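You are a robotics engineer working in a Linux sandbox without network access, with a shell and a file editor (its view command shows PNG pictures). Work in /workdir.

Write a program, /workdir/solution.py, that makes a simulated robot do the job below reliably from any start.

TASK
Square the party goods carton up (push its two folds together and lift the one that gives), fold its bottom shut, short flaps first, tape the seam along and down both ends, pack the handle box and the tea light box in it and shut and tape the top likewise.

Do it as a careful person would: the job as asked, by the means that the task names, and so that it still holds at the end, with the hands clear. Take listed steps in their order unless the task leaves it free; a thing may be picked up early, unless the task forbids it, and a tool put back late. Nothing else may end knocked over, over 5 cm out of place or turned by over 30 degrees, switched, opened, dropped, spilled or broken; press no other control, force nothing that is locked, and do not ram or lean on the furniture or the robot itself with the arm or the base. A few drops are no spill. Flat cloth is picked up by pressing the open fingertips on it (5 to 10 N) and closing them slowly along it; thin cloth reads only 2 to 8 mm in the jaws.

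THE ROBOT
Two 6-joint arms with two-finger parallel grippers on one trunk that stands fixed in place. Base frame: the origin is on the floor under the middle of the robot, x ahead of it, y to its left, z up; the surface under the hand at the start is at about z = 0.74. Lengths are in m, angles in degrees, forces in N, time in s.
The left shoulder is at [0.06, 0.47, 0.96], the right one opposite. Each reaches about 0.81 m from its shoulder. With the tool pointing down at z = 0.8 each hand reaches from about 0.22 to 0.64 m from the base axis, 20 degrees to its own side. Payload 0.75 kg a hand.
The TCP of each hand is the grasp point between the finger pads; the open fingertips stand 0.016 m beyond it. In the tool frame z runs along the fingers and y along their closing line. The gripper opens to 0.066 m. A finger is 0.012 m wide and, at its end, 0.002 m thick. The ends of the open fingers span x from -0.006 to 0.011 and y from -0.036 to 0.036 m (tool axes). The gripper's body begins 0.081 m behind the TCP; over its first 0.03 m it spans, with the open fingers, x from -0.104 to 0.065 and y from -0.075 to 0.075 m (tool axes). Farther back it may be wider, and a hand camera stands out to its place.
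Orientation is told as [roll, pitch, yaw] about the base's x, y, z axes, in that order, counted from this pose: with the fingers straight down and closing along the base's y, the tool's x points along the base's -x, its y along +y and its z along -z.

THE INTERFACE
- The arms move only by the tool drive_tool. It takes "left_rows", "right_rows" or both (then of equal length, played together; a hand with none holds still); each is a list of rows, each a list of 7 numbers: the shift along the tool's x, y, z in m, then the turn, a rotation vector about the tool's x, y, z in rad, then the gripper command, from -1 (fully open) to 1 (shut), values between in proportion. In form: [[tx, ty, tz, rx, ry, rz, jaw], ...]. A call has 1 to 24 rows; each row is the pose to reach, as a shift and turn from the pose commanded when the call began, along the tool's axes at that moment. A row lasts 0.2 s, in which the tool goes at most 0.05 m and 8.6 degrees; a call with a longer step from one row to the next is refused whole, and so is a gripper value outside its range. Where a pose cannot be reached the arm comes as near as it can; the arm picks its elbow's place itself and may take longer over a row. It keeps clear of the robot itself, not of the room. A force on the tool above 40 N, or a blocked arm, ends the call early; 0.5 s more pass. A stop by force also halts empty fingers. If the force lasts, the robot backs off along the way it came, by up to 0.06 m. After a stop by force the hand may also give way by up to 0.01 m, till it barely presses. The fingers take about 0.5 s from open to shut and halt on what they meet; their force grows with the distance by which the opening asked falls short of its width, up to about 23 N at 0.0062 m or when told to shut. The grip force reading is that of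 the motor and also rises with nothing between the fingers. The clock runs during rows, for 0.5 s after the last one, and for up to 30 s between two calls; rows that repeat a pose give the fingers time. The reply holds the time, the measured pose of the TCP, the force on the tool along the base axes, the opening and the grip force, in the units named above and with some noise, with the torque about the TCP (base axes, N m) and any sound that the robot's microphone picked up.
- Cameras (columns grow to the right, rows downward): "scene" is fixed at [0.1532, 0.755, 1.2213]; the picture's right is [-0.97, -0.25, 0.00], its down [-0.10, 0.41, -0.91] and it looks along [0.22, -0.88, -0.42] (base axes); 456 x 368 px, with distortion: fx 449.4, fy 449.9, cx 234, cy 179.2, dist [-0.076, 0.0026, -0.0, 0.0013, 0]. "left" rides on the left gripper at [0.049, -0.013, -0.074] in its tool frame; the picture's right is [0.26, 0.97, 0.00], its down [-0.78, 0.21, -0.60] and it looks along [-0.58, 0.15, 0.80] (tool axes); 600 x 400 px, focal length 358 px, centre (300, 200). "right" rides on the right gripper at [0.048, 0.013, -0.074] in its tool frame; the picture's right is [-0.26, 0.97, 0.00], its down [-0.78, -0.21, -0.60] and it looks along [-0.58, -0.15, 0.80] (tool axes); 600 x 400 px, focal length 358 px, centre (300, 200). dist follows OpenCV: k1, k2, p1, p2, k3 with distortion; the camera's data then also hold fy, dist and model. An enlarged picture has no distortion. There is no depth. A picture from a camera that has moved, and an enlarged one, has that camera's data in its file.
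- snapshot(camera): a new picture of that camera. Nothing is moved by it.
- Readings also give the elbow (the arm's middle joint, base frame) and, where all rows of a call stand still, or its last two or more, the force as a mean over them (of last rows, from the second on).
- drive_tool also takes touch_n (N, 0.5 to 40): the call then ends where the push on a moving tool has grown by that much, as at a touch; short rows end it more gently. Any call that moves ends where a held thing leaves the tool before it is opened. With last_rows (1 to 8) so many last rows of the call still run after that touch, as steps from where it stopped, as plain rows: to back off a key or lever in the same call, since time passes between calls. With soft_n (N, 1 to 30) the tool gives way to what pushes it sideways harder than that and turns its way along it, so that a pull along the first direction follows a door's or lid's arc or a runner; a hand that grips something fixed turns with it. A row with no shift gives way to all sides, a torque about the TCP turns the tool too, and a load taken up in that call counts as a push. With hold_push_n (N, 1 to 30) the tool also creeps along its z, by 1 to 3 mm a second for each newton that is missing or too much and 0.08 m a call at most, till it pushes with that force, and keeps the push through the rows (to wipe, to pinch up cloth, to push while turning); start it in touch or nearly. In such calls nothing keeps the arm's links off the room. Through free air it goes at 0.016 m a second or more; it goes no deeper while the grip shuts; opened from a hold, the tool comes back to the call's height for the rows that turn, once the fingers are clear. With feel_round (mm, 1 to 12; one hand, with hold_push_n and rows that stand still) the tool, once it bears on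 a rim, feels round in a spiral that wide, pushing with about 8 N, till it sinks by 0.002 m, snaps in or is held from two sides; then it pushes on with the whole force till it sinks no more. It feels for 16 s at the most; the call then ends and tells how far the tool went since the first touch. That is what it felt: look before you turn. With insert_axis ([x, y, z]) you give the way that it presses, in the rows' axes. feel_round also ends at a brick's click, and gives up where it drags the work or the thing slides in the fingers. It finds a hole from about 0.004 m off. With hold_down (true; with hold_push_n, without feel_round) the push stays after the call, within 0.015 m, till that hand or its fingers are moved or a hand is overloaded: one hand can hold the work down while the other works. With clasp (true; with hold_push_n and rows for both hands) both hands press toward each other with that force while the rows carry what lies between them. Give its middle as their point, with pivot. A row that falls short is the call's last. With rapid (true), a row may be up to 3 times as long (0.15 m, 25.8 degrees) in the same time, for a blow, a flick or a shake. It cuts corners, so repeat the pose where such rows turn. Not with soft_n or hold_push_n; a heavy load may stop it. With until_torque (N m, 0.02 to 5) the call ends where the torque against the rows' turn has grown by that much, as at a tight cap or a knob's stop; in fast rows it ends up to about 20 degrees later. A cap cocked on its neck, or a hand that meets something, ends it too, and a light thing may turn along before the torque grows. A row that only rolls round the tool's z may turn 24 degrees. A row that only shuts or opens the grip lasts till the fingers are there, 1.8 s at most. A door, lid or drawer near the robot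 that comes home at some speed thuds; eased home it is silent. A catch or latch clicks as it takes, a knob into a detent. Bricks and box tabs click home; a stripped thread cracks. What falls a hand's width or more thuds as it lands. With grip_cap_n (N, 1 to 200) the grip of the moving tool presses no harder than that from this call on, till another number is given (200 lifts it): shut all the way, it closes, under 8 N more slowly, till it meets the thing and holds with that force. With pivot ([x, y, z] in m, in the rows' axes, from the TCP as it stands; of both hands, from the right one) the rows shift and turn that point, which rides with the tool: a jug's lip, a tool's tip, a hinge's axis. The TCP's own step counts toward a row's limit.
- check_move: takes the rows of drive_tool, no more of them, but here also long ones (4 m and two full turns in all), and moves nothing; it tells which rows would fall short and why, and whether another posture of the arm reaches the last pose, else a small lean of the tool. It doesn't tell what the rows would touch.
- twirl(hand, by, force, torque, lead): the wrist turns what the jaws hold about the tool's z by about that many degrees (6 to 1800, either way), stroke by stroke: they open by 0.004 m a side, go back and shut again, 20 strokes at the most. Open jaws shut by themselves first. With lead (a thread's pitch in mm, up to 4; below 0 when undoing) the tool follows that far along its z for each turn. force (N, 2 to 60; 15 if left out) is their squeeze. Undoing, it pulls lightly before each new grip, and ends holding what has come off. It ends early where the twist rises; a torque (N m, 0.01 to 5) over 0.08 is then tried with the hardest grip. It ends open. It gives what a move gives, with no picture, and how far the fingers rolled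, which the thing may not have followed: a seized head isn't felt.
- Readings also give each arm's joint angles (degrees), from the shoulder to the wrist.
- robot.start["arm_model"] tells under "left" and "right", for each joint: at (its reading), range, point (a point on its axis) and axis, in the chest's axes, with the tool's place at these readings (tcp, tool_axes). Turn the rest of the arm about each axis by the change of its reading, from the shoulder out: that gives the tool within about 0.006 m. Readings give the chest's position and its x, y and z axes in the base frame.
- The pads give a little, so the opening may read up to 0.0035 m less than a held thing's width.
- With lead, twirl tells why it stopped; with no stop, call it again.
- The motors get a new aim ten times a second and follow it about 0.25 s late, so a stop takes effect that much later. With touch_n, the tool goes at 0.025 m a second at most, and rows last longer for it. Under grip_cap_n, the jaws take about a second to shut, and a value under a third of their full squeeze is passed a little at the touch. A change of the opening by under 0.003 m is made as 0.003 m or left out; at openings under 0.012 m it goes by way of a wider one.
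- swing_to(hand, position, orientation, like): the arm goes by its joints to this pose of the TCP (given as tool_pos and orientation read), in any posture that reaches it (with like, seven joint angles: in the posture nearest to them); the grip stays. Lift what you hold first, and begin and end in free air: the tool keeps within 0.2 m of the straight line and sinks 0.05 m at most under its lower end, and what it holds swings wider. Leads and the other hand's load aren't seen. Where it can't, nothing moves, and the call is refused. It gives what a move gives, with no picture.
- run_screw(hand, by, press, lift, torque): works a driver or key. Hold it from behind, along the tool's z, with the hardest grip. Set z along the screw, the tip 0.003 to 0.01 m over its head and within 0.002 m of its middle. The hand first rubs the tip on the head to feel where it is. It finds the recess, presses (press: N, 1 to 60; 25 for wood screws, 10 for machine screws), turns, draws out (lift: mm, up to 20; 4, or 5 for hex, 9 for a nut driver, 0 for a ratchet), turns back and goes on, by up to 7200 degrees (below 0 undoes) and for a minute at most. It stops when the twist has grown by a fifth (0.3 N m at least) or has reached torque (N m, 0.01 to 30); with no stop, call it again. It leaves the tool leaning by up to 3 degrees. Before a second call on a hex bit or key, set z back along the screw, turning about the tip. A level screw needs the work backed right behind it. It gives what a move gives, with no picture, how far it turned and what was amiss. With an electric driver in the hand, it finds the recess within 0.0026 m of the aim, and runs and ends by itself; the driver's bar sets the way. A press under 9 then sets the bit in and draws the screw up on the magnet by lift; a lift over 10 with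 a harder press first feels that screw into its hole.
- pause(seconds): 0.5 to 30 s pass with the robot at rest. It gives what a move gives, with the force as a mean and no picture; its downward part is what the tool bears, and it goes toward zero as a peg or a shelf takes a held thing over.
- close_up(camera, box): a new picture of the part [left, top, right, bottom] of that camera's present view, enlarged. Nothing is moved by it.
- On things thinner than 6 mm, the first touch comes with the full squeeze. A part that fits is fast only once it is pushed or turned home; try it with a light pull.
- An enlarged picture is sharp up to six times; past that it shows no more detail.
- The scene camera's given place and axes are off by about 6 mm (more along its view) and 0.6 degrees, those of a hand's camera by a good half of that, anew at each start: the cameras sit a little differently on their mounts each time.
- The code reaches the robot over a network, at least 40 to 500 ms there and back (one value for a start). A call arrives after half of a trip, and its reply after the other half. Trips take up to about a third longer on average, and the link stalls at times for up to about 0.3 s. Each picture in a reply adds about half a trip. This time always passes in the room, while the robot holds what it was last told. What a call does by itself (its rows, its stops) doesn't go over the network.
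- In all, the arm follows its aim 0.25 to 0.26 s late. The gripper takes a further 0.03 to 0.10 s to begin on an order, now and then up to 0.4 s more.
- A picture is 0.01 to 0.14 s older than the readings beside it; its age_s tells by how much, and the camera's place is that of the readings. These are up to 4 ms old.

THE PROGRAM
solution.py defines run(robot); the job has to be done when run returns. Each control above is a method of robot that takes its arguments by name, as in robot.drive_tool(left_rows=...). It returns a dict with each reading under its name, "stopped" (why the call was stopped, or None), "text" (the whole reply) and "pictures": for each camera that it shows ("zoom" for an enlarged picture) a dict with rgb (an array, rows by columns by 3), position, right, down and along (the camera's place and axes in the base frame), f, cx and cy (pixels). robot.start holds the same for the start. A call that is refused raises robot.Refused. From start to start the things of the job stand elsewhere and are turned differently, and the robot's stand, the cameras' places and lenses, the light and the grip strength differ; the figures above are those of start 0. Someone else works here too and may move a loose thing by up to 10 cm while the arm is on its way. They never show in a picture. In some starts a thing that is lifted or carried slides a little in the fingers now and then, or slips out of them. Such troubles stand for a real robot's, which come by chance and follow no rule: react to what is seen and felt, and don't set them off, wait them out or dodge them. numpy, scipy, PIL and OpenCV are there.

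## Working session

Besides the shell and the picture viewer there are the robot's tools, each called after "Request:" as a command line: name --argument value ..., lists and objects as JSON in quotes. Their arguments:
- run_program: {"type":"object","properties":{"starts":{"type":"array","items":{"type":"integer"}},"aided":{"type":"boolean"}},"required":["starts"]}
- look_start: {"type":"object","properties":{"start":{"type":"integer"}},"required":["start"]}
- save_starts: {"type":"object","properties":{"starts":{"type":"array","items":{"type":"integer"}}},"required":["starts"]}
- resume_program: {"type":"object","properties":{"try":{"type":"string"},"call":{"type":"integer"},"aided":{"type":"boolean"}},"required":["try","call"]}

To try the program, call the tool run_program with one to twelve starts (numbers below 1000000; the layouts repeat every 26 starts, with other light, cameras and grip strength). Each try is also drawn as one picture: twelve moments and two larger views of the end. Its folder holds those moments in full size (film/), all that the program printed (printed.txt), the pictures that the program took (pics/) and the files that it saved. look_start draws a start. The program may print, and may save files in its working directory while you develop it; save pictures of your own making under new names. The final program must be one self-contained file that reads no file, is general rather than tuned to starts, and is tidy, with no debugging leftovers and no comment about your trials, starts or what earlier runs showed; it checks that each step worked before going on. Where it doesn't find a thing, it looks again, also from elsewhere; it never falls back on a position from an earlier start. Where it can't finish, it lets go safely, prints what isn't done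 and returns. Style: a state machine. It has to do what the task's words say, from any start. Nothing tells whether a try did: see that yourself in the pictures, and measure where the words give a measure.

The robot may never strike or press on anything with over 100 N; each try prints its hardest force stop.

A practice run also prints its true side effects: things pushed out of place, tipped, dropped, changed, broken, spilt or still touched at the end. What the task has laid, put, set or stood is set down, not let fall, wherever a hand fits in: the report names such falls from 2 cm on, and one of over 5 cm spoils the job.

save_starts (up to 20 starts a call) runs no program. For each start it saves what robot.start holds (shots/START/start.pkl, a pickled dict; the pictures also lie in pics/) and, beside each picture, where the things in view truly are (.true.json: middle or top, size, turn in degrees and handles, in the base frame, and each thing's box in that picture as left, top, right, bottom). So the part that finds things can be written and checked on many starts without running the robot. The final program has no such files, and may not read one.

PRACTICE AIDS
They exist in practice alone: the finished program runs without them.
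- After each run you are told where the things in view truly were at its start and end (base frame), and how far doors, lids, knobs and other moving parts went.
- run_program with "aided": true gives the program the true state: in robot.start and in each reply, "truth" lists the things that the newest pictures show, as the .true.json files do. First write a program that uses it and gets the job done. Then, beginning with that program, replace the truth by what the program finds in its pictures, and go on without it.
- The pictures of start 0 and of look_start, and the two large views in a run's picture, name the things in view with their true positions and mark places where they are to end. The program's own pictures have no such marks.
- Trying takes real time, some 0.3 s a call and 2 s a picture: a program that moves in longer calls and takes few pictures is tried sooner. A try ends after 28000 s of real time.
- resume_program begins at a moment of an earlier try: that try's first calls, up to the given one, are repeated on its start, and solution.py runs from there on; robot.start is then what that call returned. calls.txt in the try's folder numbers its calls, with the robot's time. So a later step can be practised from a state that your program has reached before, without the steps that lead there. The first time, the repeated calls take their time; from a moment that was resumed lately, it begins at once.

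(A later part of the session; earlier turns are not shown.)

```bash
cd /workdir && cat src/b_eyes.py
```

```text
# ---------------------------------------------------------------------------- pictures

# Each colour as (log red/green, log blue/green) from grey, and how far it spreads along and across that.
COLOURS = {"mat": ((-0.25, -0.24), 0.10, 0.08), "card": ((0.22, -0.38), 0.11, 0.08), "tape": ((0.42, -0.88), 0.2, 0.1),
           "orange": ((0.74, -0.85), 0.3, 0.11), "purple": ((0.38, 0.62), 0.25, 0.12), "blue": ((-0.5, 0.38), 0.22, 0.12),
           "grey": ((0.03, -0.01), 0.09, 0.08)}


def colour_shares(rgb):
    """How much each pixel looks like each colour, with grey split into "light" and "dark", as on the robot."""
    level = np.log(cv2.GaussianBlur(rgb.astype(np.float32), (0, 0), 0.7) + 4)
    chroma = level[..., [0, 2]] - level[..., [1]]
    greys = chroma[(np.linalg.norm(chroma, axis=2) < 0.16) & (level[..., 1] > 3.2)]
    chroma = chroma - (np.median(greys, axis=0) if len(greys) > 500 else 0)
    fits = {}
    for name, (centre, along, across) in COLOURS.items():
        a, b = unit(centre)
        offset = (chroma - centre) @ np.array([[a / along, -b / across], [b / along, a / across]])
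        fits[name] = (1 + (offset ** 2).sum(axis=2) / 4) ** -4
    total = sum(fits.values()) / np.clip((level.max(axis=2) - 2.6) / 0.5, 1e-6, 1)
    shares = {name: (fit / total).astype(np.float32) for name, fit in fits.items()}
    grey, light = shares.pop("grey"), np.clip((level[..., 1] - 4.65) / 0.3, 0, 1)
    return dict(shares, light=grey * light, dark=grey * (1 - light))


class View:
    """A picture with its camera. A hand's camera is truly turned by some degrees about that hand."""

    def __init__(self, picture, hand_position=None):
        self.position = vec(*picture["position"])
        self.axes = np.array([picture[axis] for axis in ("right", "down", "along")], float).T
        self.focal = vec(picture["f"], picture.get("fy", picture["f"]))
        self.centre = vec(picture["cx"], picture["cy"]) - 0.5
        self.rgb = np.ascontiguousarray(picture["rgb"])
        if picture.get("dist") is not None:
            matrix = np.block([[np.diag(self.focal), self.centre[:, None]], [UP]])
            self.rgb = cv2.undistort(self.rgb, matrix, vec(*picture["dist"]))
        self.on_hand = hand_position is not None
        self.pivot = hand_position if self.on_hand else self.position
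        turn, shift = (math.radians(3), 0.005) if self.on_hand else (math.radians(0.45), 0.005)
        self.slack = vec(turn, turn, turn, shift, shift, shift, 0.6)
        self.shares = colour_shares(self.rgb)

    def camera(self, correction=None):
        """The camera's place and axes; a correction holds a turn, a shift and the swelling of outlines."""
        if correction is None:
            return self.position, self.axes
        turn = turned(correction[:3])
        return self.pivot + turn @ (self.position - self.pivot) + correction[3:6], turn @ self.axes

    def pinned(self, correction, shift):
        """This view with its camera corrected, and then free only to shift by about so much."""
        view = copy.copy(self)
        view.position, view.axes = self.camera(correction)
        view.on_hand, view.slack = False, vec(1e-4, 1e-4, 1e-4, shift, shift, shift, 0.5)
        return view

    def project(self, points, correction=None):
        position, axes = self.camera(correction)
        local = (points - position) @ axes
        return np.where(local[..., 2:] > 0.02, local[..., :2] / np.maximum(local[..., 2:], 0.02), 9) * self.focal + self.centre

    def rays(self, pixels, correction=None):
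        position, axes = self.camera(correction)
        flat = (pixels - self.centre) / self.focal
        return position, np.concatenate([flat, np.ones_like(flat[..., :1])], axis=-1) @ axes.T

    def covers(self, faces, pixels, correction):
        """Which of the pixels show one of the faces."""
        position, rays = self.rays(pixels, correction)
        normals = np.cross(faces[:, 1], faces[:, 2])
        duals = np.linalg.inv(np.stack([faces[:, 1], faces[:, 2], normals], axis=-1))
        start, step = np.einsum("fij,fj->fi", duals, position - faces[:, 0]), np.einsum("fij,nj->nfi", duals, rays)
        depth = -start[:, 2] / np.where(np.abs(step[..., 2]) > 1e-9, step[..., 2], 1e-9)
        inside = np.abs(start[:, :2] + depth[..., None] * step[..., :2] - 0.5).max(axis=2) <= 0.5
        return (inside & (depth > 0)).any(axis=1)

    def evidence(self, colours):
        """How much each pixel speaks for a thing, by the weights in colours; other colours speak against it."""
        others = sum(share for name, share in self.shares.items() if name not in colours)
        return (sum(weight * self.shares[name] for name, weight in colours.items())
                - cv2.morphologyEx(others, cv2.MORPH_OPEN, np.ones((5, 5))))


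def sample(image, pixels):
    """The image's values at the pixels, with 0 outside it."""
    return ndimage.map_coordinates(image, [pixels[..., 1], pixels[..., 0]], order=1, cval=0.0)


# ---------------------------------------------------------------------------- models of the things

# A model gives, for its own measures, a thing's faces in its own frame: each as a corner and two edges.
Model = namedtuple("Model", "faces colours")


def cuboid(low, high):
    low, edges = vec(*low), np.diag(vec(*high) - vec(*low))
    return [(low + far * edges[i], edges[i - 1], edges[i - 2]) for i in range(3) for far in (0, 1)]


def drum(x, y, radius, low, high):
    rim = [vec(x, y, high) + radius * heading(angle) for angle in range(0, 361, 30)]
    return ([(a, b - a, (low - high) * UP) for a, b in zip(rim, rim[1:])]
            + [(rim[i], rim[i + 1] - rim[i], rim[i + 7] - rim[i]) for i in range(6)])


def box_model(name):
    length, width, height = BOX_SIZES[name]
    faces = cuboid((-length / 2, -width / 2, TABLE), (length / 2, width / 2, TABLE + height))
    return Model(lambda: faces, {"purple" if name == "handle box" else "orange": 1, "dark": 0.3, "light": 0, "tape": 0})


def gun_faces():
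    return drum(0, 0, 0.0535, TABLE + 0.005, TABLE + 0.053) + cuboid((-0.188, -0.0365, TABLE + 0.013),
                                                                     (-0.062, -0.0165, TABLE + 0.045))


def finger_faces():
    """The ends of the open fingers, in the tool's frame."""
    return [(vec(-0.0016, side * 0.033, 0.016), vec(0.0102, 0, 0), 0.03 * vec(x, side * y, -1))
            for side in (-1, 1) for x, y in ((0.208, 0.423), (0.3, 0), (-0.171, 0))]


def tape_faces():
    """The gun's tape, from the roll to round the roller."""
    low = GUN_ROLLER[2] - TAPE_WIDTH / 2
    route = [vec(0.047, 0.025, low)] + [vec(*GUN_ROLLER[:2], low) + ROLLER_RADIUS * heading(angle)
                                        for angle in range(-150, 31, 45)]
    return [(a, b - a, TAPE_WIDTH * UP) for a, b in zip(route, route[1:])]


def moved(faces, origin, axes):
    faces = np.array(faces) @ axes.T
    faces[:, 0] += origin
    return faces


def tube_faces(opening):
    """The carton on its front wall, opened by an angle; flat, it is the blank."""
    corner, length = vec(0.1225, -FLAP - WALL / 2, TABLE + 0.002), vec(0, 2 * FLAP + WALL, 0)
    long, short = vec(-0.245, 0, 0), vec(-0.173 * cosd(opening), 0, 0.173 * sind(opening) + 0.003)
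    return [(corner, long, length), (corner, short, length), (corner + short, long, length),
            (corner + long, short, length)]


def standing_faces(end, skew, left, right, near, far):
    """The standing carton, out of square by skew, with its upper flaps folded in by these angles."""
    along, across = vec(HALF_LENGTH - 0.001, 0, 0), (HALF_WIDTH - 0.001) * heading(90 + skew)
    corners = [a * along + b * across for a, b in ((1, -1), (1, 1), (-1, 1), (-1, -1), (1, -1))]
    faces = [(corners[0] + TABLE * UP, -2 * along, 2 * across)] if end == "top" else []
    for a, b, angle, lift in zip(corners, corners[1:], (left, near, right, far), (0, BOARD) * 2):
        hinge, inward = a + (RIM[end] + lift) * UP, np.cross(UP, unit(b - a))
        faces += [(hinge, b - a, (TABLE - hinge[2]) * UP),
                  (hinge, b - a, FLAP * (cosd(angle) * UP + sind(angle) * inward))]
    return faces


GUN_MODEL = Model(gun_faces, dict(blue=1, tape=1, orange=1, card=0, dark=0))
CARD = dict(card=1, tape=1, orange=0, dark=0)


def placed(model, values):
    """The model's faces in the base frame; values holds x, y, yaw and the model's own measures."""
    return moved(model.faces(*values[3:]), vec(*values[:2], 0), rot_z(values[2]))


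def spots(faces, index, shares):
    return faces[index, 0] + np.einsum("ni,nij->nj", shares, faces[index, 1:])


# ---------------------------------------------------------------------------- fitting models to pictures

Fit = namedtuple("Fit", "values spread support edges corrections")


def search(model, views, xs, ys, yaws, measures=((),)):
    """Of all these places and measures, those at which most of the model falls on its colours.

    A hand's camera is allowed to see the model somewhat off, as far as it may be turned.
    """
    step, middle = xs[1] - xs[0], vec(xs.mean(), ys.mean(), TABLE)
    maps, allowances = [], []
    for view in views:
        distance = np.linalg.norm(middle - view.position)
        maps.append(cv2.GaussianBlur(view.evidence(model.colours), (0, 0),
                                     0.3 * step * view.focal[0] / distance))
        offsets = np.mgrid[-6:7, -6:7] * step / (view.slack[0] * distance + view.slack[3])
        allowances.append(-0.03 * (offsets ** 2).sum(axis=0))
    shifts = np.stack(np.meshgrid(xs, ys, [0], indexing="ij"), axis=-1)
    random, best = np.random.default_rng(0), (-np.inf, None)
    for own in measures:
        faces = np.array(model.faces(*own))
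        ends = np.cumsum(np.linalg.norm(np.cross(faces[:, 1], faces[:, 2]), axis=1))
        points = spots(faces, np.searchsorted(ends, np.linspace(0, ends[-1], 200)), random.beta(0.7, 0.7, (200, 2)))
        for yaw in yaws:
            cloud = shifts + points @ rot_z(yaw).T
            scores = sum(ndimage.grey_dilation(sample(image, view.project(cloud)).mean(axis=2), structure=allowance)
                         for view, image, allowance in zip(views, maps, allowances))
            if scores.max() > best[0]:
                best = scores.max(), vec(*shifts.reshape(-1, 3)[scores.argmax(), :2], yaw, *own)
    return best[1]


def aim(view, faces, evidence):
    """The correction that turns a hand's camera so that the faces fall on their colours."""
    if not view.on_hand:
        return np.zeros(7)
    cell, span = 4, 11
    coarse = cv2.resize(evidence, None, fx=1 / cell, fy=1 / cell, interpolation=cv2.INTER_AREA)
    rows, columns = np.mgrid[-span:coarse.shape[0] + span, -span:coarse.shape[1] + span]
    pixels = np.stack([columns, rows], axis=-1).reshape(-1, 2) * cell + (cell - 1) / 2
    mask = view.covers(faces, pixels, None).reshape(rows.shape).astype(np.float32)
    scores = cv2.matchTemplate(mask, coarse, cv2.TM_CCORR) / (mask.sum() + 20)
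    offsets = np.mgrid[span:-span - 1:-1, span:-span - 1:-1] * cell
    down, right = offsets.reshape(2, -1)[:, (scores - 0.15 * (offsets ** 2).sum(axis=0) / (span * cell) ** 2).argmax()]
    return np.concatenate([view.axes @ vec(down, -right, 0) / view.focal[0], np.zeros(4)])


def edge_spots(faces, spacing):
    """Points along all the faces' edges: the face, the shares of its two edges, and which edge it follows."""
    found = [(index, np.roll((share, far), edge), edge) for index, face in enumerate(faces) for edge in (0, 1)
             for count in [math.ceil(np.linalg.norm(face[1 + edge]) / spacing)]
             for share in (np.arange(count) + 0.5) / count for far in (0, 1)]
    return [np.array(column) for column in zip(*found)]


def find_outline(view, evidence, faces, edges, correction, reach):
    """Follows the model's outline and looks across it, reach pixels each way, for where the colours end.

    Returns the points on the outline, their outward normals, how far out the colours end, and whether
    that was seen sharply. Where the thing is hidden, only a bound is known, and the offset is what breaks it.
    """
    index, shares, edge = edges
    points = spots(faces, index, shares)
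    pixels = view.project(points, correction)
    tangents = view.project(points + 0.01 * faces[index, 1 + edge], correction) - pixels
    normals = tangents[:, ::-1] * (1, -1) / (np.linalg.norm(tangents, axis=1, keepdims=True) + 1e-9)
    side = (view.covers(faces, pixels - 1.5 * normals, correction).astype(int)
            - view.covers(faces, pixels + 1.5 * normals, correction))
    keep = np.flatnonzero((side != 0) & np.all((pixels > 2) & (pixels < vec(*evidence.shape[::-1]) - 3), axis=1))
    normals = normals[keep] * side[keep, None]
    steps = np.linspace(-reach, reach, 41)
    profiles = sample(evidence, pixels[keep, None] + (steps[:, None] + correction[6]) * normals[:, None])
    sums = (np.cumsum(profiles, axis=1) - profiles / 2) * (steps[1] - steps[0])
    near_best = sums >= sums.max(axis=1, keepdims=True) - 0.35
    inner, outer = steps[near_best.argmax(axis=1)], steps[40 - near_best[:, ::-1].argmax(axis=1)]
    sharp = (outer - inner < 3.5) & (inner > -reach) & (outer < reach)
    return keep, normals, np.where(sharp, (inner + outer) / 2, np.clip(0, inner, outer)), sharp


def fit(model, views, start, slack, reaches=(24, 24, 16, 12, 8, 8, 6, 6, 6)):
    """Moves the model, and the cameras within their slack, till its outline lies on that in the views."""
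    maps = [view.evidence(model.colours) for view in views]
    faces = placed(model, start)
    edges = edge_spots(faces, np.ptp(faces[:, 0], axis=0).max() / 35)
    count = len(start)
    slacks = np.concatenate([slack] + [view.slack for view in views])
    expected = np.concatenate([start, np.zeros(7 * len(views))])
    state = np.concatenate([start] + [aim(view, faces, image) for view, image in zip(views, maps)])
    for reach in reaches:
        faces = placed(model, state[:count])
        nudged = [placed(model, state[:count] + 0.01 * nudge) for nudge in np.diag(slack)]
        normal, pull, agreeing, telling = np.eye(len(state)), (expected - state) / slacks, [], []
        for number, (view, image) in enumerate(zip(views, maps)):
            own = slice(count + 7 * number, count + 7 * number + 7)
            scale = max(1, 0.3 / np.linalg.norm(faces[:, 0].mean(axis=0) - view.position))
            keep, normals, offsets, sharp = find_outline(view, image, faces, edges, state[own], reach * scale)
            normals, offsets = normals / scale, offsets / scale
            index, shares = edges[0][keep], edges[1][keep]
            points = spots(faces, index, shares)
            tried = ([view.project(spots(other, index, shares), state[own]) for other in nudged]
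                     + [view.project(points, state[own] + 0.01 * nudge) for nudge in np.diag(view.slack)])
            slopes = ((np.array(tried) - view.project(points, state[own])) * normals).sum(axis=2).T / 0.01
            slopes[:, -1] = view.slack[-1]
            rows = np.zeros((len(keep), len(state)))
            rows[:, :count], rows[:, own] = slopes[:, :count], slopes[:, count:]
            used = sharp | (offsets != 0)
            weights = used * np.clip(1 - (offsets / (0.8 * reach)) ** 2, 0, 1) ** 2 * 12 / reach / (10 + used.sum() / 15)
            normal += rows.T @ (weights[:, None] * rows)
            pull += rows.T @ (weights * offsets)
            agreeing.append(np.sum(sharp & (np.abs(offsets) < 2.5)))
            telling.append(np.sum(sharp | (np.abs(offsets) >= 2.5)))
        state = state + slacks * np.linalg.solve(normal, pull)
    spread = slack * np.sqrt(np.diag(np.linalg.inv(normal))[:count])
    return Fit(state[:count], spread, sum(agreeing) / (sum(telling) + 5), agreeing, state[count:].reshape(-1, 7))


def around(value, span, step):
    return value + step * np.arange(-round(span / step), round(span / step) + 1)


Standing = namedtuple("Standing", "place skew short_flaps long_flaps")

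# How far the short and the long flaps are folded in at the stages of shutting one end.
UPRIGHT, BROKEN, CREASED, SPRUNG, CLOSED = (0, 0), (40, 0), (95, 0), (90, 50), (90, 90)


class Eyes:
    """Finds the things in fresh pictures."""

    def __init__(self, arms):
        self.arms = arms
        self.mounts = {hand: [] for hand in HANDS}

    def look(self, cameras=HANDS + ("scene",)):
        views = []
        for camera in cameras:
            picture = self.arms.call("snapshot", camera=camera)["pictures"][camera]
            views.append(self.hand_view(camera, picture) if camera in HANDS else View(picture))
        return views

    def hand_view(self, hand, picture):
        """The open fingers in the first pictures show how far the camera sits off its given place."""
        pose, mounts = self.arms.pose(hand), self.mounts[hand]
        view = View(picture, pose.p)
        if len(mounts) < 5 and self.arms.width(hand) > 0.065:
            fingers = Model(lambda: moved(finger_faces(), pose.p, pose.R), dict(dark=1))
            found = fit(fingers, [view.pinned(None, 0.004)], np.zeros(3), vec(1e-6, 1e-6, 1e-4))
            if found.support > 0.5:
                mounts.append(found.corrections[0, 3:6] @ pose.R)
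        if mounts:
            view.position = view.position + pose.R @ np.median(mounts, axis=0)
        return view

    @staticmethod
    def locate(name, model, views, starts, slack=(0.03, 0.03, 12), **options):
        """The best fit from these starts, if it is a good one."""
        found = max((fit(model, views, start, vec(*slack), **options) for start in starts), key=lambda one: one.support)
        if found.support < 0.5 or sum(found.edges) < 25 or found.spread[:2].max() > 0.015:
            raise Unseen(f"the {name} is not seen")
        return found

    def gun(self):
        views = self.look(("right", "scene"))
        start = search(GUN_MODEL, views, around(0.5, 0.26, 0.015), around(-0.6, 0.26, 0.015), around(12, 60, 10))
        return Place(*self.locate("tape gun", GUN_MODEL, views, [start]).values)

    def gun_below(self, prior):
        views = self.look(("right",))
        start = search(GUN_MODEL, views, around(prior.x, 0.03, 0.006), around(prior.y, 0.03, 0.006), [prior.yaw])
        return Place(*self.locate("tape gun", GUN_MODEL, views, [start]).values)

    def boxes(self, names):
        views, places = self.look(), {}
        for name in names:
            model = box_model(name)
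            start = search(model, views, around(0.46, 0.28, 0.015), around(0.16, 0.32, 0.015), range(-90, 90, 15))
            places[name] = Place(*self.locate(name, model, views, [start]).values)
        return places

    def box_below(self, name, prior):
        model, views = box_model(name), self.look(("left",))
        start = search(model, views, around(prior.x, 0.04, 0.005), around(prior.y, 0.04, 0.005), around(prior.yaw, 12, 6))
        return Place(*self.locate(name, model, views, [start]).values)

    def lying(self, flat):
        """The carton on its side: the middle of the wall that it lies on, and how far it is open."""
        model, views = Model(tube_faces, CARD), self.look()
        start = search(model, views, around(0.42, 0.2, 0.02), around(-0.12, 0.26, 0.02), around(90, 42, 7),
                       [(2,)] if flat else [(2,), (30,), (55,), (76,)])
        values = self.locate("carton", model, views, [start], (0.03, 0.03, 12, 0.5 if flat else 15)).values
        return Place(*values[:3]), values[3]

    def standing(self, prior, end, stages, cameras=HANDS + ("scene",)):
        """The standing carton, which is at one of the stages, with how far it is out of square and its flaps' angles."""
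        model, views = Model(lambda *own: standing_faces(end, *own), CARD), self.look(cameras)
        starts = [search(model, views, around(prior.x, 0.14, 0.014), around(prior.y, 0.14, 0.014),
                         around(prior.yaw, 40, 8), [(0, short, short, long, long)]) for short, long in stages]
        values = self.locate("carton", model, views, starts, (0.03, 0.03, 12, 6, 25, 25, 10, 10)).values
        return Standing(Place(*values[:3]), values[3], values[4:6], values[6:])

    def roller(self, prior, end, guess):
        """The shut carton and the held gun's roller, as the left hand sees them from astride the seam."""
        shut, views = Model(lambda: standing_faces(end, 0, 90, 90, 90, 90), CARD), self.look(("left", "scene"))
        carton = self.locate("carton", shut, views, [vec(*prior)], (0.012, 0.012, 2))
        hand, views = self.arms.pose("right"), [views[0].pinned(carton.corrections[0], 1e-4)]

        def held(swing, slide, nod):
            axes = hand.R @ rot_y(swing - 90) @ rot_z(nod) @ rot_x(180)
            return hand.p[2] * UP - axes @ (GUN_GRIP - vec(slide, 0, 0)), axes

        model = Model(lambda *own: moved(tape_faces(), *held(*own)), dict(tape=1, orange=1, card=-0.5, dark=0))
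        swing = math.degrees(math.atan2(guess[0], guess[2]))
        start = search(model, views, around(hand.p[0], 0.004, 0.004), around(hand.p[1], 0.004, 0.004), [0],
                       itertools.product(around(swing, 30, 2), around(0.005, 0.036, 0.009), [0]))
        values = self.locate("roller", model, views, [vec(*hand.p[:2], *start[2:])], (0.004, 0.004, 1e-4, 10, 0.015, 3),
                             reaches=(16, 12, 12, 8, 8, 6, 6)).values
        origin, axes = held(*values[3:])
        return Place(*carton.values[:3]), vec(*values[:2], 0) + origin + axes @ GUN_ROLLER
```

```bash
cd /workdir && cat src/c_hands.py src/d_boxes.py
```

```text
# ---------------------------------------------------------------------------- handling the carton

BLANK_MIDDLE = sum(FOLDS.values()) / 2
ROLLING_AXIS = TABLE + 0.2
OVERBEND = 135
TWIST = 40

# A way to roll: the left hand's wall, the heights of the walls' middle before and after, the clasp's
# offset from it (ahead, up), the angle, and the hands' twist and droop at the outset.
Way = namedtuple("Way", "wall heights offset angle twist droop")
STAND_UP = Way(0, (TABLE + HALF_WIDTH, RIM_INVERTED - WALL / 2), (-0.018, 0.015), 90, 45, 0)
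TURN_OVER = Way(-90, (RIM_INVERTED - WALL / 2, RIM_UPRIGHT - WALL / 2), (0, -0.024), -180, 195, 4)


def flap_point(carton, outward, hinge, rim, angle, radius, sideways=0.0):
    """A point just off a flap's outer face; outward is its wall's bearing in the carton's frame."""
    wall = Place(carton.x, carton.y, carton.yaw + outward)
    return wall.point(hinge - radius * sind(angle) + 0.003 * cosd(angle), sideways,
                      rim + radius * cosd(angle) + 0.003 * sind(angle))


class CartonWork:
    """The moves that the two hands make on the carton."""

    def __init__(self, arms):
        self.arms = arms

    def drag(self, start, goal, grips):
        """Slides the flat blank under the fingertips; grips says how far along it each hand presses."""
        steps = math.ceil(max(start.distance(goal) / 0.02, abs(goal.yaw - start.yaw) / 4, 1))
        places = [start.toward(goal, share) for share in np.linspace(0, 1, steps + 1)]
        paths = {hand: self.pressing_path(hand, places, along) for hand, along in grips.items()}
        if not all(paths.values()):
            return False
        self.arms.swing(**{hand: shifted(path[0], 0.12 * UP) for hand, path in paths.items()})
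        self.arms.move(**{hand: shifted(path[0], 0.015 * UP) for hand, path in paths.items()})
        pressed = {hand: [pushing(hand, pose, -(10 if pose.R[2, 2] < -cosd(16) else 20) * UP) for pose in path]
                   for hand, path in paths.items()}
        self.arms.move(**{hand: path[0] for hand, path in pressed.items()}, step=0.012)
        self.arms.move(**pressed, step=0.025, hold=2)
        self.arms.move(**{hand: shifted(path[-1], 0.02 * UP) for hand, path in paths.items()}, step=0.015)
        self.arms.move(**{hand: shifted(path[-1], 0.12 * UP) for hand, path in paths.items()})
        return True

    @staticmethod
    def pressing_path(hand, places, along):
        """The most upright hand that reaches a spot of the blank at all of its places, if any does."""
        across = float(np.clip(min(place.x for place in places) - 0.35, -0.05, 0.04))
        points = [place.point(along, across, TABLE + 0.011) for place in places]
        lean = azimuth_of(SHOULDER[hand] - np.mean(points, axis=0))
        for tilt in (5, 15, 23, 30):
            path = [tip_at(point, leaning(lean, tilt), SHUT) for point in points]
            if within_reach(hand, shifted(path[0], 0.12 * UP), *path, shifted(path[-1], 0.12 * UP)):
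                return path
        return None

    def raise_fold(self, blank, opening):
        """Pushes the two folds together and lifts the right one, till the carton lies open on its side.

        That fold gives only when its upper layer is pushed. So the right hand, leaning outward,
        stands on its outer finger, and the opening sets the height of the inner one.
        """
        arms = self.arms
        along = heading(blank.yaw)
        jaws = {"left": SHUT, "right": jaw_for(opening)}
        axes = {hand: leaning(blank.yaw + 90 - 90 * SIDE[hand], 29, -90 * SIDE[hand]) for hand in HANDS}
        inner = {"left": TIP, "right": TIP + vec(0, opening / 2, 0)}
        standing = {"left": TABLE, "right": TABLE + opening * sind(29)}

        def finger(hand, point, inward=0.0, down=0.0):
            force = -inward * SIDE[hand] * along - down * UP
            return pushing(hand, Pose(point - axes[hand] @ inner[hand], axes[hand], jaws[hand]), force)

        def beside(hand, rise, down=0.0):
            return finger(hand, blank.point(FOLDS[hand] + SIDE[hand] * 0.018, 0, standing[hand] + rise), 0, down)

        def where(hand):
            pose = arms.pose(hand)
            return pose.p + pose.R @ inner[hand]

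        arms.swing(**{hand: beside(hand, 0.13) for hand in HANDS})
        arms.both(lambda hand: beside(hand, 0.02))
        for rise in np.arange(0.002, -0.012, -0.003):
            hovering = [hand for hand in HANDS if rise > 0 or arms.force(hand)[2] < 9]
            if hovering:
                arms.move(**{hand: beside(hand, rise, 8) for hand in hovering}, step=0.006)
        floor, stop = where("left")[2], where("right")
        arms.move(right=finger("right", stop, 0, 12))

        def anchor():
            return blank.point(blank.local(where("left"))[0], 0, floor)

        down, track = 6.5, [anchor()]
        while len(track) < 3 or (len(track) < 10 and np.linalg.norm(track[-1] - track[-3]) > 0.003):
            arms.move(left=finger("left", anchor(), 15, down), step=0.008)
            down = float(np.clip(down + 800 * (where("left")[2] - floor - 0.002), 3, 10))
            track.append(anchor())
        self.check_clasp((FOLDS["left"] - FOLDS["right"]) / 2)
        jaws["right"] = jaw_for(opening + 0.004)
        corner = where("left")
        arms.move(left=finger("left", corner, 15, 9), right=finger("right", stop, 20, 10), step=0.006, hold=2)
        arms.move(right=finger("right", where("right") + 0.025 * UP, 21), step=0.005, hold=2)
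        corner, length = where("left"), np.linalg.norm(where("left") - where("right"))

        def lifting(angle, force):
            point = corner - (length - 0.17 + 0.17 * cosd(angle)) * along + (0.006 + 0.17 * sind(angle)) * UP
            inward, _, up = force * unit(corner - point) @ rot_z(blank.yaw)
            return finger("right", point, inward, -up)

        arms.move(left=finger("left", corner, 11, 8), right=[lifting(20, 18), lifting(30, 14), lifting(38, 11)],
                  step=0.01)
        print("gave", length - np.linalg.norm(where("left") - where("right")))
        gave = np.linalg.norm(where("left") - where("right")) < length - 0.008
        if gave:
            arms.move(left=finger("left", corner, 9, 8), right=lifting(50, 7), step=0.01)
            axes["left"] = leaning(blank.yaw, 45, -90)
            arms.move(left=finger("left", corner, 5, 6), step=0.01)
            arms.move(right=[lifting(angle, 5) for angle in range(55, 111, 5)], step=0.015)
        else:
            arms.move(right=[lifting(25, 10), lifting(10, 10), lifting(2, 8)], step=0.01)
        arms.move(left=[finger("left", corner + share * (0.55 * along + UP)) for share in (0.005, 0.03, 0.25)],
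                  step=0.02)
        if gave:
            arms.move(right=[lifting(angle, 0) for angle in range(115, OVERBEND + 1, 4)], step=0.012, hold=2)
            arms.move(right=[lifting(angle, 0) for angle in range(OVERBEND, 110, -4)], step=0.012)
        arms.move(right=[finger("right", where("right") - distance * axes["right"][:, 2])
                         for distance in (0.01, 0.05, 0.15)], step=0.012)

    def roll(self, start, goal, way):
        """Clasps two opposite walls and turns the carton about the line between the hands.

        The hands stay nearly square to the walls, since a fingertip that leans slides off.
        """
        arms = self.arms
        half = HALF_WIDTH if way.wall % 180 else HALF_LENGTH
        start_z, goal_z = way.heights

        def palm(hand, place, z, angle, outside):
            frame = rot_z(place.yaw + way.wall - 90)
            offset = vec(way.offset[0], SIDE[hand] * (half + outside), way.offset[1])
            axes = rot_x(SIDE[hand] * way.droop) @ rot_y(way.twist + angle) @ leaning(SIDE[hand] * 90, 90)
            return tip_at(place.point(z=z) + frame @ rot_y(angle) @ offset, frame @ axes, OPEN)

        def clasp(hand, place, z, angle):
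            return pushing(hand, palm(hand, place, z, angle, 0), -SIDE[hand] * 22 * heading(place.yaw + way.wall))

        def height(angle):
            return (rot_y(angle) @ vec(way.offset[0], 0, way.offset[1]))[2]

        def tips():
            return np.mean([arms.tip(hand)[2] for hand in HANDS])

        arms.swing(**{hand: palm(hand, start, start_z + 0.2, 0, 0.08) for hand in HANDS})
        arms.both(lambda hand: palm(hand, start, start_z + 0.004, 0, 0.05))
        arms.both(lambda hand: palm(hand, start, start_z + 0.004, 0, 0.01), step=0.012)
        arms.both(lambda hand: clasp(hand, start, start_z + 0.004, 0), step=0.01, hold=2)
        self.check_clasp(half)
        sag = tips() - start_z - height(0)
        arms.both(lambda hand: [clasp(hand, start.toward(goal, share), ROLLING_AXIS - height(way.angle * share),
                                      way.angle * share) for share in np.linspace(0, 1, abs(way.angle) // 10 + 1)]
                  + [clasp(hand, goal, goal_z + 0.02, way.angle)], step=0.02, turn=5.1)
        self.check_clasp(half)
        drop = tips() - (goal_z + height(way.angle) + sag) + 0.004
        arms.both(lambda hand: shifted(arms.command[hand], -drop * UP), step=0.008)
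        arms.both(lambda hand: palm(hand, goal, goal_z + 0.005, way.angle, 0.03), step=0.01)
        arms.both(lambda hand: palm(hand, goal, goal_z + 0.2, way.angle, 0.09))

    def check_clasp(self, half):
        span = np.linalg.norm(self.arms.tip("left") - self.arms.tip("right"))
        print("span", round(span - 2 * half, 4))
        if abs(span - 2 * half) > 0.025:
            raise Trouble("the carton is not between the hands")

    def steer(self, start, goal, rim):
        """Slides and turns the carton, holding it by the long flap that stands nearer to the right hand."""
        arms = self.arms

        def hand(place, rise, jaw):
            point = place.point(0, HALF_WIDTH - BOARD / 2, rim + FLAP - 0.03 + rise)
            return tip_at(point, leaning(place.yaw + 180, 12), jaw)

        arms.swing(right=hand(start, 0.07, OPEN))
        trim = arms.settle(right=hand(start, 0.07, OPEN))["right"]
        arms.move(right=shifted(hand(start, 0, OPEN), trim), step=0.015)
        arms.grip("right", SHUT, hold=4, grip_cap_n=200)
        print("flap", arms.width("right"))
        if not 0.0005 < arms.width("right") < 0.008:
            raise Trouble("the flap is not between the fingers")
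        steps = math.ceil(max(abs(goal.yaw - start.yaw) / 5, 1))
        arms.move(right=[shifted(hand(start.toward(goal, share), 0.004, SHUT), trim)
                         for share in np.linspace(0, 1, steps + 1)], step=0.015)
        arms.settle(axes=(1, 1, 0), tolerance=0.003, right=hand(goal, 0, SHUT))
        arms.grip("right", OPEN)
        arms.move(right=shifted(arms.command["right"], 0.08 * UP), step=0.025)

    def break_creases(self, fingers):
        """Folds two opposite flaps halfway in, the left one first, along the poses that fingers gives.

        A fresh crease resists and then gives at once, so the other hand braces its own flap near the hinge.
        """
        arms = self.arms
        stages = [(-8, 0.07, 80), (10, 0.07, 72), (25, 0.068, 58), (40, 0.064, 48), (52, 0.055, 48)]
        arms.swing(**{hand: shifted(fingers(hand, -50, 0.085, 55), 0.09 * UP) for hand in HANDS})
        arms.both(lambda hand: fingers(hand, -35, 0.075, 78))
        arms.settle(tolerance=0.003, **{hand: fingers(hand, -35, 0.075, 78) for hand in HANDS})
        arms.move(left=fingers("left", *stages[0]),
                  right=[fingers("right", -25, 0.045, 80), fingers("right", 6, 0.04, 80)], step=0.015, hold=0)
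        arms.move(left=[fingers("left", *stage) for stage in stages[1:] + [(58, 0.028, 52)]], step=0.015, hold=0)
        arms.move(right=[fingers("right", *stage) for stage in [(-16, 0.045, 80), (-12, 0.07, 80)] + stages],
                  step=0.015, hold=0)

    def break_short_flaps(self, carton, rim):
        """Folds both short flaps in for the first time; the open fingers keep the limp carton from shearing."""

        def fingers(hand, angle, radius, tilt):
            outward = 90 - 90 * SIDE[hand]
            point = flap_point(carton, outward, 0.12, rim, angle, radius)
            return tip_at(point, leaning(carton.yaw + outward, tilt, 180), OPEN)

        self.break_creases(fingers)
        self.arms.both(lambda hand: [fingers(hand, angle, 0.052, 46) for angle in (65, 85, 50, 15)]
                       + [shifted(fingers(hand, -10, 0.07, 40), 0.06 * UP)], step=0.02)

    def crease_short_flaps(self, carton, rim):
        """Presses both short flaps in against their walls, so that they stay below the rim when let go.

        The hands are twisted, which lets their bodies sink in between the long flaps. Where the
        carton is out of square, the flaps' corners catch on the rim, and a sway frees them.
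        """
        arms = self.arms

        def finger(hand, angle, radius, tilt, sway=0.0):
            outward = 90 - 90 * SIDE[hand]
            point = flap_point(carton, outward, 0.12, rim, angle, radius, sway)
            return tip_at(point, leaning(carton.yaw + outward, tilt, 180 + TWIST * SIDE[hand]), SHUT)

        def pressing(hand, tilt):
            while stretch(hand, finger(hand, 152 - tilt, 0.05, tilt)) > 0.59:
                tilt += 2
            return pushing(hand, finger(hand, 152 - tilt, 0.05, tilt), 9 * SIDE[hand] * heading(carton.yaw) - 3 * UP)

        arms.swing(**{hand: shifted(finger(hand, 5, 0.06, 25), 0.09 * UP) for hand in HANDS})
        arms.both(lambda hand: finger(hand, 5, 0.065, 25))
        arms.both(lambda hand: [finger(hand, 58, 0.055, 25), finger(hand, 80, 0.048, 22)], step=0.015, hold=0)
        for sway in (0, -0.008, -0.016, 0.008, 0.016, -0.012, -0.024, 0):
            arms.both(lambda hand: pushing(hand, finger(hand, 108, 0.045, 18, sway), -8 * UP), step=0.008, hold=2)
            if max(arms.tip(hand)[2] for hand in HANDS) < rim - 0.006:
                break
        else:
            raise Trouble("the short flaps do not pass the rim")
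        arms.both(lambda hand: [finger(hand, 125, 0.045, 10), finger(hand, 140, 0.045, 8)], step=0.015, hold=0)
        for lean in (0, 13, -13, 0):
            arms.both(lambda hand: pressing(hand, lean * SIDE[hand] if lean else 5), step=0.012, turn=4, hold=3)
        arms.both(lambda hand: [finger(hand, angle, 0.045, 6) for angle in (135, 110, 85)]
                  + [shifted(finger(hand, 85, 0.04, 5), 0.04 * UP), shifted(finger(hand, 85, 0.03, 15), 0.12 * UP)],
                  step=0.02)

    def shut_long_flaps(self, carton, rim):
        """Folds both long flaps down and leaves the left hand astride the seam, holding them."""
        arms = self.arms

        def fingers(hand, angle, radius=0.058, tilt=45, rise=0.0):
            outward = -90 * SIDE[hand]
            point = flap_point(carton, outward, 0.085, rim + BOARD, angle, radius, -0.03 * SIDE[hand]) + rise * UP
            return tip_at(point, leaning(carton.yaw + outward, tilt), OPEN)

        self.break_creases(fingers)
        arms.both(lambda hand: [fingers(hand, angle) for angle in (60, 72, 85)]
                  + [pushing(hand, fingers(hand, 90), -14 * UP)], step=0.015)
        arms.move(left=[fingers("left", angle) for angle in (75, 55, 35, 20)] + [fingers("left", 20, rise=0.04)],
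                  step=0.02)

        def astride(across, height):
            return tip_at(carton.point(0.078, across, rim + BOARD + height), leaning(carton.yaw - 22, 30), OPEN)

        arms.move(left=[astride(-0.05, 0.10), astride(-0.04, 0.06)])
        trim = arms.settle(axes=(1, 1, 0), left=astride(-0.04, 0.06))["left"]
        arms.move(left=[shifted(astride(*stage), trim) for stage in ((-0.02, 0.04), (-0.008, 0.025), (0, 0.008))],
                  step=0.012)
        arms.move(left=pushing("left", shifted(astride(0, 0), trim), -13 * UP), step=0.01)
        arms.move(right=[fingers("right", 90, rise=0.02), fingers("right", 30, 0.08, rise=0.02),
                         fingers("right", -45, 0.09, rise=0.06)], step=0.02)

    def lift_left(self):
        """Takes the left hand off the carton's top and to the side."""
        lifted = shifted(self.arms.pose("left", OPEN), 0.025 * UP)
        self.arms.move(left=[lifted, shifted(lifted, vec(0.02, 0.2, 0.04))], step=0.025)

    def steady(self, carton, top):
        """Presses on the left flap from the side, clear of the seam, so that the carton does not slide."""
        arms = self.arms

        def fingers(across, height):
            return tip_at(carton.point(0, across, top + height), leaning(carton.yaw - 90, 30, 180), OPEN)

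        arms.swing(left=fingers(-0.2, 0.06))
        arms.move(left=fingers(-0.062, 0.015), step=0.025)
        trim = arms.settle(axes=(1, 1, 0), left=fingers(-0.062, 0.015))["left"]
        arms.move(left=pushing("left", shifted(fingers(-0.06, 0), trim), -16 * UP), step=0.01)


# ---------------------------------------------------------------------------- handling the boxes

Grasp = namedtuple("Grasp", "flip pitch roll offset")
PACKING_PITCH = 18
ANY_GRASP = sorted((Grasp(*choice) for choice in itertools.product(
    (0, 180), (0, 10, 20, 30, 40, -10, -20, -30, -40), (0, 10, -10, 20, -20), (0, 0.02, -0.02, 0.04, -0.04))),
    key=lambda grasp: abs(grasp.pitch - 10) + 3 * abs(grasp.roll) + 700 * abs(grasp.offset))
PACKING_GRASPS = [Grasp(flip, PACKING_PITCH, 0, 0) for flip in (0, 180)]


def grasp_pose(name, place, grasp, rise=0.0, jaw=OPEN):
    axes = rot_z(place.yaw + grasp.flip) @ rot_x(grasp.roll) @ rot_y(-grasp.pitch) @ TOOL_DOWN
    point = place.point(grasp.offset, 0, TABLE + BOX_SIZES[name][2] - 0.01)
    return Pose(point + rise * rot_z(place.yaw + grasp.flip) @ rot_x(grasp.roll) @ UP, axes, jaw)


def clear_of_robot(pose):
    """Whether the gripper's body stays off the plate that the robot stands on."""
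    body = pose.p + np.array(list(itertools.product((-0.104, 0.065), (-0.075, 0.075), (-0.081, -0.111)))) @ pose.R.T
    return not np.any((body[:, 0] < 0.18) & (body[:, 2] < 0.84))


def can_grasp(name, place, grasp):
    poses = [grasp_pose(name, place, grasp, rise) for rise in (0.1, 0)]
    return within_reach("left", *poses) and clear_of_robot(poses[-1])


def gap_between(outline, other):
    """The clear distance between two rectangles, below zero where they overlap."""
    gaps = []
    for one, two in ((outline, other), (other, outline)):
        for corner, neighbour in zip(one, np.roll(one, 1, axis=0)):
            gaps.append(((two - corner) @ unit(corner - neighbour)).min())
    return max(gaps)


class BoxWork:
    """The moves that the left hand makes with the boxes."""

    def __init__(self, arms, eyes):
        self.arms, self.eyes = arms, eyes

    def pick(self, name, place, grasp):
        """Takes a box, looking again on the way down; returns the height that the hand read at the grip."""
        arms = self.arms
        arms.swing(left=grasp_pose(name, place, grasp, 0.12))
        for rise in (0.12, 0.04):
            for _ in range(3):
                arms.move(left=grasp_pose(name, place, grasp, rise))
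                trim = arms.settle(left=grasp_pose(name, place, grasp, rise))["left"]
                before, place = place, self.eyes.box_below(name, place)
                if not can_grasp(name, place, grasp):
                    raise Trouble(f"the {name} has moved out of reach")
                if before.distance(place) < 0.015:
                    break
        for rise in (0.03, 0):
            arms.move(left=shifted(grasp_pose(name, place, grasp, rise), trim), step=0.012)
            if rise:
                trim = arms.settle(left=grasp_pose(name, place, grasp, rise))["left"]
        if arms.pose("left").p[2] > grasp_pose(name, place, grasp).p[2] + 0.012:
            raise Trouble(f"a finger has landed on the {name}")
        arms.grip("left", SHUT, hold=5, grip_cap_n=14)
        height = arms.pose("left").p[2]
        arms.move(left=shifted(grasp_pose(name, place, grasp, 0.1, SHUT), trim), step=0.02)
        self.check_grip(name)
        return height

    def check_grip(self, name):
        if abs(self.arms.width("left") - BOX_SIZES[name][1] + 0.002) > 0.006:
            raise Dropped(f"the {name} is not in the hand")

    def put(self, name, place, grasp, height):
        """Sets the held box down on the table."""
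        arms = self.arms
        arms.swing(left=grasp_pose(name, place, grasp, 0.1, SHUT), step=0.025, turn=6)
        arms.move(left=grasp_pose(name, place, grasp, 0.025, SHUT), step=0.02)
        self.check_grip(name)
        arms.move(left=shifted(arms.command["left"], (height - 0.005 - arms.pose("left").p[2]) * UP), step=0.008)
        arms.grip("left", OPEN)
        arms.move(left=grasp_pose(name, place, grasp, 0.12), step=0.025)

    def pack(self, name, carton, lean, height):
        """Lowers the held box into the carton, leaning the hand so that the box goes to one side."""
        arms = self.arms
        floor = height + 2 * BOARD + BOX_SIZES[name][1] / 2 * abs(sind(lean))

        def at(z, lean, jaw=SHUT):
            axes = rot_z(carton.yaw + 180) @ rot_x(lean) @ rot_y(-PACKING_PITCH) @ TOOL_DOWN
            point = carton.point(0.018) + 0.09 * axes[:, 2]
            return Pose(vec(point[0], point[1], z), axes, jaw)

        over = at(RIM_UPRIGHT + FLAP + 0.06, 12)
        arms.swing(left=shifted(over, 0.29 * heading(carton.yaw)), step=0.025, turn=6)
        arms.move(left=over, step=0.025)
        trim = arms.settle(left=over)["left"]
        self.check_grip(name)
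        arms.move(left=[shifted(at(floor + 0.16, 12), trim), shifted(at(floor + 0.11, lean), trim)], step=0.02)
        trim = arms.settle(left=at(floor + 0.11, lean))["left"]
        arms.move(left=shifted(at(floor + 0.03, lean), trim), step=0.015)
        arms.move(left=shifted(arms.command["left"], (floor - 0.008 - arms.pose("left").p[2]) * UP), step=0.008)
        print("pack", name, arms.pose("left").p[2] - floor, carton.local(arms.pose("left").p))
        arms.grip("left", OPEN)
        arms.move(left=shifted(at(floor + 0.11, lean, OPEN), trim), step=0.015, hold=0)
        arms.move(left=[at(floor + 0.16, 12, OPEN), over._replace(jaw=OPEN)], step=0.025)
```

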